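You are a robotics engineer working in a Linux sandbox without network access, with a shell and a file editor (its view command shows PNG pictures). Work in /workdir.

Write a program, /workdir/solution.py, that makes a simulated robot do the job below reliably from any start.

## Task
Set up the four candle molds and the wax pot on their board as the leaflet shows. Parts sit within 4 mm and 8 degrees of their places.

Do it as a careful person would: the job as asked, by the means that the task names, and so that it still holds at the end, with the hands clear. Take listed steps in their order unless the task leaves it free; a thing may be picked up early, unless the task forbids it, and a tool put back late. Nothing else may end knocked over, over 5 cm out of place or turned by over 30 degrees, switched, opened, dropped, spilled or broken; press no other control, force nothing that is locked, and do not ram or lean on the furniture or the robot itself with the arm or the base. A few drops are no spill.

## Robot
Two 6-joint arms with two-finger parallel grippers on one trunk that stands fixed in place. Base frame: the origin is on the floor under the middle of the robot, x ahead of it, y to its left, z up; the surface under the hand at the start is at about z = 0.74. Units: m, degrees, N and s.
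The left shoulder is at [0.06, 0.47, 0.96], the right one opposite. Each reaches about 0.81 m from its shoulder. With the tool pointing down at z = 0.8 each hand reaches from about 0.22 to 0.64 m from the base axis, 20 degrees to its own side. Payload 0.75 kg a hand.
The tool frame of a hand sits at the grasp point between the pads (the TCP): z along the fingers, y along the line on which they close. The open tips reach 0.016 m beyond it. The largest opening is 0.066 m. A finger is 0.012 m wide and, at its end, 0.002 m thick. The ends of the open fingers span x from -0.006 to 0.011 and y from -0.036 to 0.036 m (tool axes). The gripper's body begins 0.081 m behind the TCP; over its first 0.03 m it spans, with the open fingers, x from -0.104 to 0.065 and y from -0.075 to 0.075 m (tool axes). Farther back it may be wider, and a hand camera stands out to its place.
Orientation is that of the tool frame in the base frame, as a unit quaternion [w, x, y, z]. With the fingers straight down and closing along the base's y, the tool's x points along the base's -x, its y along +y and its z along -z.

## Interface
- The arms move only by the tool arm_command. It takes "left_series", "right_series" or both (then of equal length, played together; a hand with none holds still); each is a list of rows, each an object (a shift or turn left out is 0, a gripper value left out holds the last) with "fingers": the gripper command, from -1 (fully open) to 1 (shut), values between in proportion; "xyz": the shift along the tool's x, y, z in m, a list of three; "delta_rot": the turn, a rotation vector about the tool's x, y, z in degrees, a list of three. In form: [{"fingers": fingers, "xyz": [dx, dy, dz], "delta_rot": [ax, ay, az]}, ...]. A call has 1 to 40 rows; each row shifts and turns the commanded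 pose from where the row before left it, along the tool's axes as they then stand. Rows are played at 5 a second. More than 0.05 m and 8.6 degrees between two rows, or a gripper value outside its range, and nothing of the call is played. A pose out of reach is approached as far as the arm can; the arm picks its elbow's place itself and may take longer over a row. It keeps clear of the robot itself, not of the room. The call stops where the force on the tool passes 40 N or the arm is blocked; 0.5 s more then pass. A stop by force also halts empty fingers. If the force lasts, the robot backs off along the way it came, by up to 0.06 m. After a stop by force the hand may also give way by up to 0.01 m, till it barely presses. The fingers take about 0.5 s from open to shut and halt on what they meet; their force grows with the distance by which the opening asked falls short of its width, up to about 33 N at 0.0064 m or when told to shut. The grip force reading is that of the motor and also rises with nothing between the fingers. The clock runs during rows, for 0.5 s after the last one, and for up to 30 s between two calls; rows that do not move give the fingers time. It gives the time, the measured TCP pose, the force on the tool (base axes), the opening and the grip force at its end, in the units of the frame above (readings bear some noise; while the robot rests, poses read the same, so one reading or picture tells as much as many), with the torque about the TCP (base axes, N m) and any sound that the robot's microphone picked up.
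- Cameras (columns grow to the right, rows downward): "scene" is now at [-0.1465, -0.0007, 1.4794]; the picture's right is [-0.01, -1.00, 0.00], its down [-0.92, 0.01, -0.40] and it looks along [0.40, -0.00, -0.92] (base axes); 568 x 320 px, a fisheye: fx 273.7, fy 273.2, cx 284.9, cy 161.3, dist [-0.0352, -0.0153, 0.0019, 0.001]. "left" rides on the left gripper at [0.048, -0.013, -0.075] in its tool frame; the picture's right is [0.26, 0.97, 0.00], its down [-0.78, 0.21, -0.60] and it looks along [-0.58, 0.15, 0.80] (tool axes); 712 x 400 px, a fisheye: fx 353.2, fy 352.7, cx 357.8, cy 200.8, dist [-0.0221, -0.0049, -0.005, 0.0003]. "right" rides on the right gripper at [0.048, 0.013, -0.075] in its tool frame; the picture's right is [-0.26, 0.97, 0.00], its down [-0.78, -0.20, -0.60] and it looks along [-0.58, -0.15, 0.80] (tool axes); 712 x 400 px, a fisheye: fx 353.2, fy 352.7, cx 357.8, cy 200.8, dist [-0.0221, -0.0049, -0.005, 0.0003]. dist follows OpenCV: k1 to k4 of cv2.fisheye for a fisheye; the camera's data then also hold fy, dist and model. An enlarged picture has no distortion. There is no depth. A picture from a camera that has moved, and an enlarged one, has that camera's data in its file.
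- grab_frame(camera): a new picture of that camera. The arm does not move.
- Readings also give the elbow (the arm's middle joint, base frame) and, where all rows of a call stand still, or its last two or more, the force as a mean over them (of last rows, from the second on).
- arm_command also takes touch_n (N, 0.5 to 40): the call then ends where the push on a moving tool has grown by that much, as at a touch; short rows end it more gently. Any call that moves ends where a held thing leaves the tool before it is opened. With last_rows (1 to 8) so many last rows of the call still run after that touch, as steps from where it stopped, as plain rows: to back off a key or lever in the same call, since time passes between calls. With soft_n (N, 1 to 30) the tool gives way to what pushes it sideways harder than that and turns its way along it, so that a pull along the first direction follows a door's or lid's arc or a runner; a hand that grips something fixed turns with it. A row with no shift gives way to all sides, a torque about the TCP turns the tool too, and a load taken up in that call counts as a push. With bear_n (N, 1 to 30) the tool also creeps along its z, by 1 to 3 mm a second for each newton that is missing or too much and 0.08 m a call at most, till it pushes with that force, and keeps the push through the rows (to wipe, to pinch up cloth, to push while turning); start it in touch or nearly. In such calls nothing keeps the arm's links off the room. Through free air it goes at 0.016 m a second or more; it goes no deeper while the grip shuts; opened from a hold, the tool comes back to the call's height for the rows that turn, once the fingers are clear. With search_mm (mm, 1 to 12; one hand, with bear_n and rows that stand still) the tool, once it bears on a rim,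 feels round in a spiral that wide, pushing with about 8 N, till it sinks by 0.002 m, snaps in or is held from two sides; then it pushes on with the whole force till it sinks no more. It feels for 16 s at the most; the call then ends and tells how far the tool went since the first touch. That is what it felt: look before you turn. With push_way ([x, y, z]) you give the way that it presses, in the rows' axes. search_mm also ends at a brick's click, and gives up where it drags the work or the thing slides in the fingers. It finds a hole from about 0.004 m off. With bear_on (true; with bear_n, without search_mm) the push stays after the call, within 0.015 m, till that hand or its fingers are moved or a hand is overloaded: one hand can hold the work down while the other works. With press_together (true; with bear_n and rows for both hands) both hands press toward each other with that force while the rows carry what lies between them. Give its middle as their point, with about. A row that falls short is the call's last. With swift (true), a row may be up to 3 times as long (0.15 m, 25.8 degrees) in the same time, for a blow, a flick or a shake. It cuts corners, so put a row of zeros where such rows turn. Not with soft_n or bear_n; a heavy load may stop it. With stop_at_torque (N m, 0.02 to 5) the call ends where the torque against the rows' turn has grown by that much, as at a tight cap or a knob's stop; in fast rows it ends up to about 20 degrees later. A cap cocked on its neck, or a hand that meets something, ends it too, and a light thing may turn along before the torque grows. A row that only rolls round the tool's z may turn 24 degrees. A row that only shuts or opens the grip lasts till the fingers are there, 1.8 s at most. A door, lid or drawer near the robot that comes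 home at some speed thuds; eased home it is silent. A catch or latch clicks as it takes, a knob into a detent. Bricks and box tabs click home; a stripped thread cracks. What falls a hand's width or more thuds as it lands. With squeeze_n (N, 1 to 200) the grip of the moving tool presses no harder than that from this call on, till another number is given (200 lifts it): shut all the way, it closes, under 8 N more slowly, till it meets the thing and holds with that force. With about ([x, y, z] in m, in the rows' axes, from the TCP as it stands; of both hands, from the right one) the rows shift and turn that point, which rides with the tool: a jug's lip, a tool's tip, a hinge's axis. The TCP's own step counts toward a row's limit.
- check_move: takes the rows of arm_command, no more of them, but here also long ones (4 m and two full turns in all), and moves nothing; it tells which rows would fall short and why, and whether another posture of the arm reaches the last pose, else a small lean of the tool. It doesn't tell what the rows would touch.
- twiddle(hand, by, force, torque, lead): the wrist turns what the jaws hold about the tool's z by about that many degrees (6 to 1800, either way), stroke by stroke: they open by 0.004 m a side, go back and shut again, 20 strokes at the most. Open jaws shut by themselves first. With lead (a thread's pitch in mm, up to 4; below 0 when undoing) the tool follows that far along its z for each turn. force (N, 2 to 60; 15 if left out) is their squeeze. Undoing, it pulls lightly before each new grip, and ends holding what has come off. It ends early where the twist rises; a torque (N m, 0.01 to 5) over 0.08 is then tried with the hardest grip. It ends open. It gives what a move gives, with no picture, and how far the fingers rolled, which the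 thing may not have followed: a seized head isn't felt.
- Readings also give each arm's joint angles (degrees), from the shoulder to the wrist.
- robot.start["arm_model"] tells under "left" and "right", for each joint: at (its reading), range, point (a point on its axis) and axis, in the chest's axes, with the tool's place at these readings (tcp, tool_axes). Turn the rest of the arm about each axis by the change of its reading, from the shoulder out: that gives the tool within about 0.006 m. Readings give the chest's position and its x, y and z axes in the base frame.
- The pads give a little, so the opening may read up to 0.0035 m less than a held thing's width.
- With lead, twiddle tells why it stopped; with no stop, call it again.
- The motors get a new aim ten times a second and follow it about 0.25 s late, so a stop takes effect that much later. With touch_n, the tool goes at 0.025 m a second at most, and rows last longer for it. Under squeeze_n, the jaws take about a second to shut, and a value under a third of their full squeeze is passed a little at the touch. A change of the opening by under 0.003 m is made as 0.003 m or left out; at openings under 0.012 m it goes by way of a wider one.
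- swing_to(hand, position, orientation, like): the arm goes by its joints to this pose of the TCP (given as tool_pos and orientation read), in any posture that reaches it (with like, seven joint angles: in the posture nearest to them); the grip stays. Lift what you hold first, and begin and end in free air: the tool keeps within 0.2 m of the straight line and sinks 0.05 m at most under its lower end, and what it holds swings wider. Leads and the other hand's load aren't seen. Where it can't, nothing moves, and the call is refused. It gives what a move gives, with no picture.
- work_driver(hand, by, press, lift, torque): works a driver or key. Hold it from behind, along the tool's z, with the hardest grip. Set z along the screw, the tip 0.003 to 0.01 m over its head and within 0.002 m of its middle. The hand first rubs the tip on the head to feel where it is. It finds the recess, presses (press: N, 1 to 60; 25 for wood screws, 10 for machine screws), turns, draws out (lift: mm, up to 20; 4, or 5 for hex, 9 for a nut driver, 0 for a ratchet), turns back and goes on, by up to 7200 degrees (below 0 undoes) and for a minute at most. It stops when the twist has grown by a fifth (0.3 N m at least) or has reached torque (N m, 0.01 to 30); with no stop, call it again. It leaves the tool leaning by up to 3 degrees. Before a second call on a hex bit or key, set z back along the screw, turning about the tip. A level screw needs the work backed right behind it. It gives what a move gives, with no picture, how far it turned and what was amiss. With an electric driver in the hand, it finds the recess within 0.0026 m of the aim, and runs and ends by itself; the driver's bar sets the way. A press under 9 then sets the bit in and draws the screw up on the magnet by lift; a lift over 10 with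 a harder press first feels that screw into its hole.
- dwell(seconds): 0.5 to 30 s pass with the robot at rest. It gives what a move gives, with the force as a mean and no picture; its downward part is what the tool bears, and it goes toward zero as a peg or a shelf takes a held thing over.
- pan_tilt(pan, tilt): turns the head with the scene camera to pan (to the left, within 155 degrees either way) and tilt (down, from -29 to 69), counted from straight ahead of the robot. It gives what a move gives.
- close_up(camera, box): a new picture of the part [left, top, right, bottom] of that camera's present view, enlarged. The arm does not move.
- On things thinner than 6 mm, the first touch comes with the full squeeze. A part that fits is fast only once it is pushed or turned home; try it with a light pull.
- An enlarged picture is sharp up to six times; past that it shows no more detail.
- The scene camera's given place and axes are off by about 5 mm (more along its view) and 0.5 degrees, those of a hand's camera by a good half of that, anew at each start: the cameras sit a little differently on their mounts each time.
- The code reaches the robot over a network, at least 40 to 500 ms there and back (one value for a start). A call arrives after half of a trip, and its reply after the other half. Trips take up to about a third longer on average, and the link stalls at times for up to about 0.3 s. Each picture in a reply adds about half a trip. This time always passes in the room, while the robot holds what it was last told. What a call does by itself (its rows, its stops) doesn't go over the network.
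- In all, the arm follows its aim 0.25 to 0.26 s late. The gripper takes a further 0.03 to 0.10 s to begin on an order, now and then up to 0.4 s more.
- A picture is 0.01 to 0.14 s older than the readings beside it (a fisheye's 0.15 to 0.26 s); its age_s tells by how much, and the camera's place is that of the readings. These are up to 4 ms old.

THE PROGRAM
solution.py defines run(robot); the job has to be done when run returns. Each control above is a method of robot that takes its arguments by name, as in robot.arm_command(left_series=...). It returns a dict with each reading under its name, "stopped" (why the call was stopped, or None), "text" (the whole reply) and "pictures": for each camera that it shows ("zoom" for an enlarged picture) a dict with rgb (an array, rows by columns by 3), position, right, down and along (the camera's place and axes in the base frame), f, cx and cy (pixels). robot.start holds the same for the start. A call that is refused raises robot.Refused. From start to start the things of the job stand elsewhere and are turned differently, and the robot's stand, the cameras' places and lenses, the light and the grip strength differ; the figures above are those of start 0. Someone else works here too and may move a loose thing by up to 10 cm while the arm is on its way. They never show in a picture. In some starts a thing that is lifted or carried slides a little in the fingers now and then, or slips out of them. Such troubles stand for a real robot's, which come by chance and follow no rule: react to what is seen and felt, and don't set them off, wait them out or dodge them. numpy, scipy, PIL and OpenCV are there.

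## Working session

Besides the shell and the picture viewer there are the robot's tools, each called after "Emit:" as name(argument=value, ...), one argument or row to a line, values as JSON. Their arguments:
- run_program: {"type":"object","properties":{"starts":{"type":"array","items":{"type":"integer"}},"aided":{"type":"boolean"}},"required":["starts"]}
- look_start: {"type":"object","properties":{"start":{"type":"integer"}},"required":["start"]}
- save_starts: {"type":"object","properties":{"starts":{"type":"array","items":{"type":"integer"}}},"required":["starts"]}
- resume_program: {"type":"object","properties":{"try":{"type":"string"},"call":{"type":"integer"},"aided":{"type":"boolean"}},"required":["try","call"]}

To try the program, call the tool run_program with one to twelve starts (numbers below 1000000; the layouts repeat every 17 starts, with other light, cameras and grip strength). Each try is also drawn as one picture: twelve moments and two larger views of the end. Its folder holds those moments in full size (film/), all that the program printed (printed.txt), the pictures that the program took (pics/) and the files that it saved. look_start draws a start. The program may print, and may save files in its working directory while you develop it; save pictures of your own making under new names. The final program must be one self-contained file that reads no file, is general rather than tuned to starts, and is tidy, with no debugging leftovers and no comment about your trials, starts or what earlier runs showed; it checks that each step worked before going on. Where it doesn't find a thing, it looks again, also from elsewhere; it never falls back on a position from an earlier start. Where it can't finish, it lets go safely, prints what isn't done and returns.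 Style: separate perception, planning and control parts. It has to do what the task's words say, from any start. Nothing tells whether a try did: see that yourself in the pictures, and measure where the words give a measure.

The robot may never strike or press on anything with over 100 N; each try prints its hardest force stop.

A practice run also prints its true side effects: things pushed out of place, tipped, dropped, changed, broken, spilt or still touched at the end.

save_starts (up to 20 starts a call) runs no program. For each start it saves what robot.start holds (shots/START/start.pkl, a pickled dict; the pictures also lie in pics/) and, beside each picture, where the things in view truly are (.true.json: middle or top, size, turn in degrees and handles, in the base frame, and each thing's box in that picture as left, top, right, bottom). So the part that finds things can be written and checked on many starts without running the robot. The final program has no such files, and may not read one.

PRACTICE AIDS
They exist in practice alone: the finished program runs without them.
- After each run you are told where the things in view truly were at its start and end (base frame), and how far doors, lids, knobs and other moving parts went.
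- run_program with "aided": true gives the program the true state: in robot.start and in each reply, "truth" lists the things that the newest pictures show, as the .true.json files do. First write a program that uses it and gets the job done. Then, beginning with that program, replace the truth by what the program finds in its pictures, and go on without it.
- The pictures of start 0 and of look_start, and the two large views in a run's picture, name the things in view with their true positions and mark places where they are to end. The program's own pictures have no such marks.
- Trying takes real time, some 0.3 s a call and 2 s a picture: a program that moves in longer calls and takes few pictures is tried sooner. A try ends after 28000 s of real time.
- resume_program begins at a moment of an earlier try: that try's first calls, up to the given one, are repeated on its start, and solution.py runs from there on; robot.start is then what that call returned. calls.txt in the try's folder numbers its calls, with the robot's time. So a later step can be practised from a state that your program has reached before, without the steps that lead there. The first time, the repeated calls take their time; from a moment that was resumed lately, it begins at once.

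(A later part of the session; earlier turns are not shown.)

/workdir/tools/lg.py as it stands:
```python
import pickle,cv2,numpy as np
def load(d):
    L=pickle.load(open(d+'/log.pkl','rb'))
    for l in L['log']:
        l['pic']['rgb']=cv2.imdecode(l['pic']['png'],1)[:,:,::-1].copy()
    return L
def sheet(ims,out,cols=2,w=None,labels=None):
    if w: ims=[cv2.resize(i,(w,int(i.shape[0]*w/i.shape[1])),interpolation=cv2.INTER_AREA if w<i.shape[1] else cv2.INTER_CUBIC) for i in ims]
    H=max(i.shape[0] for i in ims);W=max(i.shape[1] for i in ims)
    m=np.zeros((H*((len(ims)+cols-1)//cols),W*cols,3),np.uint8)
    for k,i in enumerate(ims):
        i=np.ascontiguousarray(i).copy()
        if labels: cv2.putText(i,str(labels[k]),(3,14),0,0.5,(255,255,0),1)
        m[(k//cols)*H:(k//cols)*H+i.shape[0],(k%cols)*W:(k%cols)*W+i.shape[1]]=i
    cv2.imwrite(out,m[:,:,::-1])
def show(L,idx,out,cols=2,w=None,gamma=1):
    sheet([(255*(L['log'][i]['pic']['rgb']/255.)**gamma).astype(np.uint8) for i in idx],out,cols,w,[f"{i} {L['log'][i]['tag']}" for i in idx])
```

```bash
cd /workdir; cat tools/t4.py; cat tools/t10.py; cat tools/exp3.py; cat tools/ba.py; ls shots/0 shots/0/pics; cat shots/0/pics/*scene.true.json | head -c 3000
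```

```text
from ba import *
import time,pickle,sys
L=load('../runs/006_start1')
def seal(p):
    s=Shape('red',1.2);h=p['h'];c=p['c']
    s.rectangle(h,h,0).rectangle(h,h,16-p['cz']).uprights(h,h,0,16-c).rectangle(h-c,h-c,16).block(h,h,0,16-p['cz'])
    s.rectangle(p['f'],p['f'],16).rectangle(p['o'],p['o'],16-p['fz'])
    return s
def collar(p):
    s=Shape('green',1.2);h=p['h'];i=p['i'];H=p['H']
    s.rectangle(h,h,0).rectangle(h,h,H).uprights(h,h,0,H).rectangle(i,i,H)
    for g in (-1,1):
        s.block(h,(h-i)/2,0,H,0,g*(h+i)/2).block((h-i)/2,h,0,H,g*(h+i)/2,0)
        for k in (-1,1):
            s.rectangle(p['ll'],p['lw'],p['T'],g*p['lx'],k*p['ly']).uprights(p['ll'],p['lw'],H,p['T'],g*p['lx'],k*p['ly']).block(p['ll'],p['lw'],H,p['T'],g*p['lx'],k*p['ly'])
            s.rectangle(p['lw'],p['ll'],p['T'],k*p['ly'],g*p['lx']).uprights(p['lw'],p['ll'],H,p['T'],k*p['ly'],g*p['lx']).block(p['lw'],p['ll'],H,p['T'],k*p['ly'],g*p['lx'])
    return s
def beam(col):
  def f(p):
    s=Shape(col,1.2);l=p['l'];w=p['w'];u=p['u'];i=p['i']
    s.rectangle(l,w,18).uprights(l,w,0,18).block(l,w,u,18).rectangle(p['f'],p['f'],18).rectangle(p['o'],p['o'],18-p['fz'])
    for g in (-1,1):
        s.line((-i,g*w,u),(i,g*w,u)).rectangle((l-i)/2,w,0,g*(l+i)/2).block((l-i)/2,w,0,u+1,g*(l+i)/2)
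        for k in(-1,1): s.line((g*i,k*w,0),(g*i,k*w,u))
    return s
  return f
def pin(p):
    s=Shape('brass',1.2)
    return s.circle(p['R'],p['t']).circle(p['R'],0).cylinder(p['R'],0,p['t']).cylinder(p['r'],p['t'],80-p['c']).circle(p['r'],80-p['c'])
def mold(p):
    s=Shape(None,1.5)
    s.circle(p['R'],50).circle(p['i'],50).circle(p['b'],p['bz'])
    s.barrels.append((p['b']*MM,np.arange(3,5)*MM));a=np.arange(24)*np.pi/12
    s.solid([(r*np.cos(t),r*np.sin(t),z) for t in a for r,z in((p['b'],0),(p['R'],50))])
    return s
def pot(p):
    s=Shape('blue',1.5)
    s.circle(p['R'],p['H']).circle(p['i'],p['H']).circle(p['R'],p['bz']).cylinder(p['R'],0,p['H'])
    return s
def longpin(p):
    s=Shape(None,1.2)
    s.cylinder(p['r'],p['low'],p['k']).cylinder(p['R'],p['k'],115-p['c']).circle(p['R'],115-p['c']).circle(p['R']-p['c'],115).circle(p['R'],p['k'])
    return s
J=dict(seal=(seal,dict(h=24.5,c=1,cz=1,f=5,o=2.5,fz=2.5),[18,19],(0.393,-0.047,-55),'c cz f o fz h'),
 collar=(collar,dict(h=34.5,i=23.5,H=16,T=23.6,ll=5,lw=2,lx=29.3,ly=10.5),[15,16,17],(0.354,0.15,56),'i H T ll lw lx ly'),
 bridge=(beam('green'),dict(l=40,w=8,u=6,i=35,f=5,o=2.5,fz=2.5),[25,26,20,21],(0.604,0.271,-76),'w u i f o fz'),
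 bar=(beam('brown'),dict(l=29,w=8,u=6,i=24,f=5,o=2.5,fz=2.5),[34,35,36],(0.349,-0.451,83),'w u i f o fz'),
 pin=(pin,dict(R=17,t=2,r=2,c=1.5),[32,33],(0.405,-0.131,0),'t r c'),
 mold=(mold,dict(R=23,i=20,b=21.5,bz=0.5),[38],(0.488,-0.562,0),'i b'),
 pot=(pot,dict(R=27,i=24,H=70,bz=0.5),[39,40,41],(0.385,-0.355,0),'R i H'),
 longpin=(longpin,dict(R=7,r=2,c=1.5,k=99,low=25),[23,24],(0.349,0.328,0),'r c k'))
cams=pickle.load(open('cams006b.pkl','rb'))
corr={h:np.mean([step_between(View(L['log'][i]['pic']).read_pose,raised(c,0.002)) for i,c in cams.items() if L['log'][i]['cam']==h],0) for h in('left','right')}
ims=[]
for n in sys.argv[1:]:
    b,par,idx,(x,y,a),free=J[n]
    th=Body(upright(x,y,0.744 if n=='longpin' else 0.74,a*DEG),b(par));items=[]
    for i in idx:
        v=View(L['log'][i]['pic']);cam=Body(nudged(v.read_pose,corr[L['log'][i]['cam']]),spread=spread(5,1.0));s=Sighting(v,cam,th)
        for rng,st,bl in ((spread((24,24,8),(0,0,4)),spread((2,2,4),2),2),(spread((2,2,4),(0,0,2)),spread((.7,.7,2),1),0.8)):
            G=grid_of_steps(rng,st);C=cam.pose@G
            cam.pose=C[s.score(np.linalg.inv(C)@th.pose,bl*MM*s.scale()).argmax()];s.pick_edges()
        fit([s]);items.append(s)
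    print(n);bundle(b,par,free.split(),items,reaches=(3,2,2,1.2,0.8,0.5,0.3,0.3) if n in('pot','collar','longpin') else (1.2,0.8,0.5,0.3,0.3))
    print([round(s.support(),2) for s in items])
    for s in items[-2:] if n!='bridge' else items[1:2]:
        im=draw(s.view,[s]);lo=np.maximum(s.pixels.min(0)-20,0).astype(int);w=int((s.pixels.max(0)+20-lo).max())
        c=np.zeros((w,w,3),np.uint8);t=im[lo[1]:lo[1]+w,lo[0]:lo[0]+w];c[:t.shape[0],:t.shape[1]]=t;ims.append(c)
sheet(ims,'../view/a.png',4,390)
from ba import *
import pickle,sys
def grav(c,q):
    T,P,A=c.links(q);g=np.array([0,0,-9.81])
    ms=[(1,0.8,P[1]+0.75*(P[2]-P[1])),(2,0.32,P[2]+0.5*(P[3]-P[2])),(3,0.41,P[3]+0.5*(P[4]-P[3])),(4,0.12,P[4]+0.4*(P[5]-P[4])),(5,0.6,T[:3,3]-0.115*T[:3,2]-0.005*T[:3,0])]
    return np.array([sum(A[i]@np.cross(p-P[i],m*g) for k,m,p in ms if k>=i) for i in range(6)])
def feats(c,q,dirn,use):
    T,J=c.jacobian(q);R=T[:3,:3];p=T[:3,3]-[0.45,0,0.77];F={};tau=grav(c,q)
    F['base']=(np.block([[np.eye(3),np.cross(np.eye(3),p).T],[np.zeros((3,3)),np.eye(3)]]),spread((2,2,1),(0.05,0.05,0.5)))
    F['off']=(J,np.ones(6)*2*DEG)
    F['tool']=(np.block([[R,0*R],[0*R,R]]),spread(0.7,0.3))
    F['comp']=(J*tau,np.array([1,0.3,0.3,1,1,1])*DEG)
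    F['sgn']=(J*np.tanh(tau/0.05),np.ones(6)*0.3*DEG)
    F['dir']=(J*dirn,np.ones(6)*0.3*DEG)
    F['scale']=(J*(q-np.array([45,30,70,0,75,0])*DEG),np.ones(6)*0.02)
    _,P,A=c.links(q)
    F['len']=(np.vstack([np.array([unit(P[2]-P[1]),unit(P[4]-P[2])]).T,np.zeros((3,2))]),np.ones(2)*0.002)
    return np.hstack([F[k][0] for k in use]),np.concatenate([F[k][1] for k in use]),[(k,len(F[k][1])) for k in use]
if __name__=='__main__':
 for run in sys.argv[1:]:
  D=pickle.load(open(f'cal_{run}.pkl','rb'))
  for h in('left','right'):
    c=Chain(D['start'],h);O=[o for o in D['out'] if o['h']==h and o['support']>0.8]
    M=Rotation.from_matrix([(inverse(tool_pose(o['r'],h))@o['read'])[:3,:3] for o in O]).mean().as_matrix()
    M=pose(np.mean([(inverse(tool_pose(o['r'],h))@o['read'])[:3,3] for o in O],0),M)
    E=[];Q=[];DR=[]
    for o in O:
        q=np.array(o['r'][h+'_joint angles'])[c.moving]*DEG
        A=o['read']@inverse(M);B=o['cam']@inverse(D['mount'][h])
        E.append(np.r_[B[:3,3]-A[:3,3],Rotation.from_matrix(B[:3,:3]@A[:3,:3].T).as_rotvec()]);Q.append(q)
        dirn=np.zeros(6)
        for k in range(o['move']-1,-1,-1):
            dq=q-np.array(D['moves'][k]['r'][h+'_joint angles'])[c.moving]*DEG
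            dirn=np.where((dirn==0)&(np.abs(dq)>0.25*DEG),np.sign(dq),dirn)
            if dirn.all(): break
        DR.append(dirn)
    W=1/spread(0.4,0.1)
    for use in (['base','off','tool'],['base','off','tool','comp'],['base','off','tool','comp','sgn'],['base','off','tool','comp','dir'],['base','off','tool','comp','scale'],['base','off','tool','comp','len'],['base','off','tool','comp','sgn','dir','scale','len']):
        F=np.array([feats(c,q,d,use)[0] for q,d in zip(Q,DR)]);_,pr,nm=feats(c,Q[0],DR[0],use)
        A=(F*W[:,None]).reshape(-1,F.shape[2]);y=(np.array(E)*W).ravel()
        th=np.linalg.solve(A.T@A+np.diag(pr**-2.),A.T@y);res=np.array(E)-F@th
        print(run,h,use[3:],(res.std(0)*[1e3,1e3,1e3,57,57,57]).round(2))
    k=0
    for n,m in nm: print('   ',n,(th[k:k+m]*(57.3 if n in('off','comp','sgn','dir') else np.array([1e3,1e3,1e3,57,57,57])[:m] if n!='scale' else 100)).round(2));k+=m
def run(robot):
    x=X(robot);rng=np.random.default_rng(0)
    b=[t for t in robot.start['truth'] if t['name']=='mold board'][0]
    B=upright(*b['centre'][:2],0.768,b['yaw']*DEG)
    park={'left':shifted(DOWN,(0.35,0.45,1.0)),'right':shifted(DOWN,(0.35,-0.45,1.0))}
    for h in park: x.go(h,park[h])
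    for h,sg in (('left',1),('right',-1)):
        c=x.ch[h];M=inverse(tool_pose(robot.start,h))@camera_pose(robot.start['pictures'][h]);n=0
        while n<26:
            tl=rng.uniform(0,40)*DEG;az=rng.uniform(0,2*np.pi)
            R=rotation((tl*np.cos(az),tl*np.sin(az),0))@rotation((0,0,rng.uniform(-150,150)*DEG))@DOWN[:3,:3]
            P=carry(B,(-sg*rng.uniform(0.0,0.15),0,0));d=R@M[:3,:3]@np.array([0,-0.3,0.95])
            T=pose(P-d*rng.uniform(0.18,0.36)-R@M[:3,3],R);q=c.solve(T)/DEG
            if not(np.isfinite(q).all() and q[1]<65 and q[2]>22 and 30<q[4]<118 and abs(q[5])<165 and abs(q[3])<80 and T[2,3]>0.86 and T[0,3]<0.56): continue
            path=x.jpath(h,T)
            if min(p[2,3] for p in path)<0.86 or max(p[0,3] for p in path)>0.58: continue
            x.play(h,path);x.play(h,[T]);x.shot(h,[177,0,537,360],'far');n+=1
            if n%2==0:
                for k in range(4):
                    T2=c.forward(c.solve(T)+rng.normal(0,0.7,6)*DEG)
                    x.play(h,[T2]*2)
                    if k%2: x.shot(h,[177,0,537,360],'near')
        x.go(h,raised(park[h],0.03))
    x.save()
from S import *
import S
from lg import *
np.set_printoptions(precision=3,suppress=True,linewidth=200)
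def draw(view,sightings,gamma=0.7,scale=1):
    im=(255*(view.rgb/255).clip(0,1)**gamma).astype(np.uint8)
    if scale!=1: im=cv2.resize(im,None,fx=scale,fy=scale,interpolation=cv2.INTER_CUBIC)
    for s in sightings:
        s.pick_edges(most=2000)
        if len(s.points)==0: continue
        s.measure(4)
        ok=((np.abs(s.offsets)<max(1.2,0.3*MM*s.scale()))&(s.weights>0)).any(axis=1)
        for p,o in zip(s.pixels,ok):
            cv2.circle(im,tuple((((p+0.5)*scale-0.5)*16).astype(int)),20,(0,255,255) if o else (255,0,255),-1,cv2.LINE_AA,4)
    return im
def old_board_shape(p):
    s=Shape('wood',2.5)
    s.rectangle(200,50,34).rectangle(200,50,p['base']).block(200,50,0,34)
    s.spacing=1.5
    px=p['px']
    s.rectangle(p['gx'],p['gy'],34,px).rectangle(p['isl'],p['isl'],34,px)
    for g in (-1,1): s.rectangle(p['mw'],p['ml'],34+p['mz'],px+g*p['mx'])
    for k in range(3): s.circle(p['r'],34,p['x0']+k*p['dx'])
    s.circle(p['R'],34,p['X'])
    return s
def coarse_cam(s,pivot):
    for rng,st,bl in ((spread(0,7),spread(1,0.8),0.9),(spread(6,(0,0,1.0)),spread(2,1.0),0.5),(spread((2,2,4),(0.6,0.6,0.6)),spread((1,1,2),0.6),0.25)):
        G=grid_of_steps(rng,st)
        cams=s.camera.pose@pivot@G@inverse(pivot)
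        sc=s.score(np.linalg.inv(cams)@s.thing.pose,bl*DEG*s.view.focal)
        s.camera.pose=cams[sc.argmax()]; s.pick_edges(); pivot=np.eye(4)
    return sc.max()
def bundle(builder,par,free,items,reaches=(1.2,0.8,0.5,0.3,0.3),fixed_cam=False):
    """items: sightings with thing.shape from builder; frees camera poses and parameters"""
    par=dict(par)
    for reach in reaches:
        shape=builder(par)
        for s in items: s.thing.shape=shape
        alt=[]
        for k in free:
            q=dict(par);q[k]+=1e-4;alt.append(builder(q))
        n=len(free);H=np.eye(n)*0.05;g=np.zeros(n)
        for s in items:
            fit([s],reaches=(reach*MM,))
            s.pick_edges(most=3000)
            if len(s.points)<10: continue
            px=max(1.5,reach*MM*s.scale()); s.measure(int(1.5*px)+2)
            gap,tr=s.misfit(max(1,0.5*px)); w=np.sqrt(tr)
            Jc,Jt=s.slopes(); eye=inverse(s.relative())[:3,3]
            from scipy.spatial import cKDTree
            Jp=[]
            for a in alt:
                P,_=a.edges(eye); d,i=cKDTree(P).query(s.points)
                dp=np.where(d[:,None]<2e-6,(P[i]-s.points)/1e-4,0)
                Jp.append((Jt[:,:3]*dp).sum(1))
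            Jp=np.array(Jp).T*w[:,None];Jc=Jc*w[:,None];r=gap*w
            A=Jc.T@Jc+np.diag(s.camera.spread**-2.0);B=Jc.T@Jp
            H+=Jp.T@Jp-B.T@np.linalg.solve(A,B); g+=Jp.T@r-B.T@np.linalg.solve(A,Jc.T@r)
        d=np.linalg.solve(H,g)
        for k,v in zip(free,d): par[k]+=v
    print({k:round(float(v),2) for k,v in par.items()}); print('sd',dict(zip(free,np.sqrt(np.diag(np.linalg.inv(H))).round(2).tolist())))
    shape=builder(par)
    for s in items: s.thing.shape=shape; fit([s],reaches=(0.3*MM,))
    return par
shots/0:
pics
start.pkl

shots/0/pics:
000_left.json
000_left.png
000_left.true.json
000_right.json
000_right.png
000_right.true.json
000_scene.json
000_scene.png
000_scene.true.json
{"time_s": 0.0, "things": [{"name": "mold board", "centre": [0.508, 0.045, 0.757], "size": [0.4, 0.1, 0.034], "yaw": -84.0, "tilt": 0, "foot_top_z": [0.74, 0.774], "box": [214, 60, 330, 94]}, {"name": "floor seal", "centre": [0.369, 0.117, 0.748], "size": [0.049, 0.049, 0.016], "yaw": -171.0, "tilt": 0, "foot_top_z": [0.74, 0.756], "box": [240, 101, 256, 117]}, {"name": "side panel", "centre": [0.502, 0.432, 0.794], "size": [0.059, 0.004, 0.1], "yaw": 2.0, "tilt": 0, "foot_top_z": [0.744, 0.844], "box": [157, 60, 171, 89]}, {"name": "side panel", "centre": [0.503, 0.39, 0.794], "size": [0.049, 0.004, 0.1], "yaw": 2.0, "tilt": 0, "foot_top_z": [0.744, 0.844], "box": [168, 60, 181, 88]}, {"name": "side panel", "centre": [0.504, 0.348, 0.794], "size": [0.059, 0.004, 0.1], "yaw": 2.0, "tilt": 0, "foot_top_z": [0.744, 0.844], "box": [179, 58, 191, 87]}, {"name": "side panel", "centre": [0.506, 0.306, 0.794], "size": [0.049, 0.004, 0.1], "yaw": 2.0, "tilt": 0, "foot_top_z": [0.744, 0.844], "box": [190, 57, 202, 85]}, {"name": "clamp collar", "centre": [0.291, 0.22, 0.752], "size":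 [0.069, 0.069, 0.024], "yaw": -100.0, "tilt": 0, "foot_top_z": [0.74, 0.764], "box": [202, 117, 228, 141]}, {"name": "long bridge", "centre": [0.449, 0.535, 0.749], "size": [0.08, 0.016, 0.018], "yaw": -179.0, "tilt": 0, "foot_top_z": [0.74, 0.758], "box": [138, 88, 148, 107]}, {"name": "long wick pin", "centre": [0.291, 0.44, 0.801], "size": [0.014, 0.014, 0.115], "yaw": -110.0, "tilt": 1, "foot_top_z": [0.744, 0.859], "box": [139, 113, 153, 129]}, {"name": "votive mold", "centre": [0.384, -0.289, 0.765], "size": [0.046, 0.046, 0.05], "yaw": 55.0, "tilt": 0, "foot_top_z": [0.74, 0.79], "box": [361, 92, 379, 112]}, {"name": "short wick pin", "centre": [0.364, -0.109, 0.78], "size": [0.034, 0.034, 0.08], "yaw": -2.0, "tilt": 0, "foot_top_z": [0.74, 0.82], "box": [312, 95, 323, 114]}, {"name": "wick bar", "centre": [0.318, -0.229, 0.749], "size": [0.058, 0.016, 0.018], "yaw": -96.0, "tilt": 0, "foot_top_z": [0.74, 0.758], "box": [345, 116, 364, 125]}, {"name": "votive mold", "centre": [0.528, -0.323, 0.765], "size": [0.046, 0.046, 0.05], "yaw": -150.0, "tilt": 0, "foot_top_z": [0.74, 0.79], "box": [364, 62, 379, 80]}, {"name": "short wick pin", "centre": [0.289, -0.152, 0.78], "size": [0.034, 0.034, 0.08], "yaw": -134.0, "tilt": 0, "foot_top_z": [0.74, 0.82], "box": [327, 115, 338, 134]}, {"name": "wick bar", "centre": [0.425, -0.409, 0.749], "size": [0.058, 0.016, 0.018], "yaw": -49.0, "tilt": 0, "foot_top_z": [0.74, 0.758], "box": [390, 90, 405, 105]}, {"name": "votive mold", "centre": [0.489, -0.219, 0.765], "size": [0.046, 0.046, 0.05], "yaw": 165.0, "tilt": 0, "foot_top_z": [0.74, 0.79], "box": [338, 68, 354, 87]}]}
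```

View /workdir/start0/pics/000_scene.png

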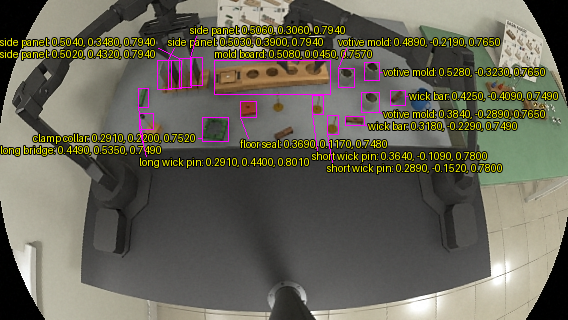

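```bash
cd /workdir/tools; python3 -c "
from lg import *
L=load('../runs/006_start1')
for i,l in enumerate(L['log']): print(i,l['cam'],l['tag'],l['box'],l['pic']['rgb'].shape,np.round(l['pic']['position'],3))
show(L,[20,21,22,23,24,39],'../view/a.png',3,520,0.8)
show(L,[40,41,42,43,44,15],'../view/b.png',3,520,0.8)
"
```

```text
0 left pillar [157, 0, 557, 400] (712, 712, 3) [0.446 0.096 0.915]
1 left pillar [267, np.float64(23.745828366440236), 447, np.float64(203.74582836644024)] (712, 712, 3) [0.446 0.096 0.915]
2 left pillar [157, 0, 557, 400] (712, 712, 3) [0.456 0.142 0.916]
3 left pillar [267, np.float64(23.745828366440236), 447, np.float64(203.74582836644024)] (712, 712, 3) [0.456 0.142 0.916]
4 left pillar [157, 0, 557, 400] (712, 712, 3) [0.492 0.17  0.922]
5 left pillar [267, np.float64(23.745828366440236), 447, np.float64(203.74582836644024)] (712, 712, 3) [0.492 0.17  0.922]
6 left pillar [157, 0, 557, 400] (712, 712, 3) [0.557 0.181 0.924]
7 left pillar [267, np.float64(23.745828366440236), 447, np.float64(203.74582836644024)] (712, 712, 3) [0.557 0.181 0.924]
8 left pillar [157, 0, 557, 400] (712, 712, 3) [0.489 0.251 0.874]
9 left pillar [267, np.float64(23.745828366440236), 447, np.float64(203.74582836644024)] (712, 712, 3) [0.489 0.251 0.874]
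10 left pillar [157, 0, 557, 400] (712, 712, 3) [0.372 0.17  0.873]
11 left pillar [267, np.float64(23.745828366440236), 447, np.float64(203.74582836644024)] (712, 712, 3) [0.372 0.17  0.873]
12 left board [157, 0, 557, 400] (712, 712, 3) [0.384 0.016 1.049]
13 left board [157, 0, 557, 400] (712, 712, 3) [0.382 0.02  1.048]
14 left board [157, 0, 557, 400] (712, 712, 3) [0.386 0.028 1.034]
15 left collar [247, np.float64(3.745828366440236), 467, np.float64(223.74582836644024)] (712, 712, 3) [0.293 0.134 0.915]
16 left collar [247, np.float64(3.745828366440236), 467, np.float64(223.74582836644024)] (712, 712, 3) [0.294 0.186 0.906]
17 left collar [247, np.float64(3.745828366440236), 467, np.float64(223.74582836644024)] (712, 712, 3) [0.337 0.288 0.88 ]
18 left seal [267, np.float64(23.745828366440236), 447, np.float64(203.74582836644024)] (712, 712, 3) [ 0.325 -0.046  0.962]
19 left seal [267, np.float64(23.745828366440236), 447, np.float64(203.74582836644024)] (712, 712, 3) [0.286 0.049 0.864]
20 left rack [167, 0, 547, 380] (712, 712, 3) [0.39  0.324 1.014]
21 left rack [167, 0, 547, 380] (712, 712, 3) [0.412 0.389 1.015]
22 left rack [167, 0, 547, 380] (712, 712, 3) [0.368 0.249 1.009]
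23 left longpin [237, 0, 477, 240] (712, 712, 3) [0.266 0.309 1.   ]
24 left longpin [237, 0, 477, 240] (712, 712, 3) [0.249 0.456 0.974]
25 left bridge [277, np.float64(33.745828366440236), 437, np.float64(193.74582836644024)] (712, 712, 3) [0.583 0.356 0.948]
26 left bridge [277, np.float64(33.745828366440236), 437, np.float64(193.74582836644024)] (712, 712, 3) [0.533 0.322 0.959]
27 right board [157, 0, 557, 400] (712, 712, 3) [ 0.388 -0.034  1.045]
28 right board [157, 0, 557, 400] (712, 712, 3) [ 0.404 -0.12   1.038]
29 right board [157, 0, 557, 400] (712, 712, 3) [ 0.471 -0.175  1.062]
30 right pockets [157, 0, 557, 400] (712, 712, 3) [ 0.436 -0.132  0.935]
31 right pockets [157, 0, 557, 400] (712, 712, 3) [ 0.464 -0.206  0.924]
32 right pin [267, np.float64(23.745828366440236), 447, np.float64(203.74582836644024)] (712, 712, 3) [ 0.328 -0.111  0.967]
33 right pin [267, np.float64(23.745828366440236), 447, np.float64(203.74582836644024)] (712, 712, 3) [ 0.316 -0.246  0.925]
34 right bar [267, np.float64(23.745828366440236), 447, np.float64(203.74582836644024)] (712, 712, 3) [ 0.288 -0.437  0.897]
35 right bar [267, np.float64(23.745828366440236), 447, np.float64(203.74582836644024)] (712, 712, 3) [ 0.313 -0.5    0.898]
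36 right bar [267, np.float64(23.745828366440236), 447, np.float64(203.74582836644024)] (712, 712, 3) [ 0.214 -0.456  0.864]
37 right mold [267, np.float64(23.745828366440236), 447, np.float64(203.74582836644024)] (712, 712, 3) [ 0.213 -0.459  0.865]
38 right mold [267, np.float64(23.745828366440236), 447, np.float64(203.74582836644024)] (712, 712, 3) [ 0.375 -0.642  0.902]
39 right pot [237, 0, 477, 240] (712, 712, 3) [ 0.331 -0.334  0.973]
40 right pot [237, 0, 477, 240] (712, 712, 3) [ 0.305 -0.232  0.939]
41 right pot [237, 0, 477, 240] (712, 712, 3) [ 0.258 -0.433  0.943]
42 scene scene [140, 130, 300, 240] (568, 568, 3) [-0.126 -0.002  1.502]
43 scene scene [220, 130, 360, 240] (568, 568, 3) [-0.126 -0.002  1.502]
44 scene scene [280, 130, 440, 240] (568, 568, 3) [-0.126 -0.002  1.502]
```

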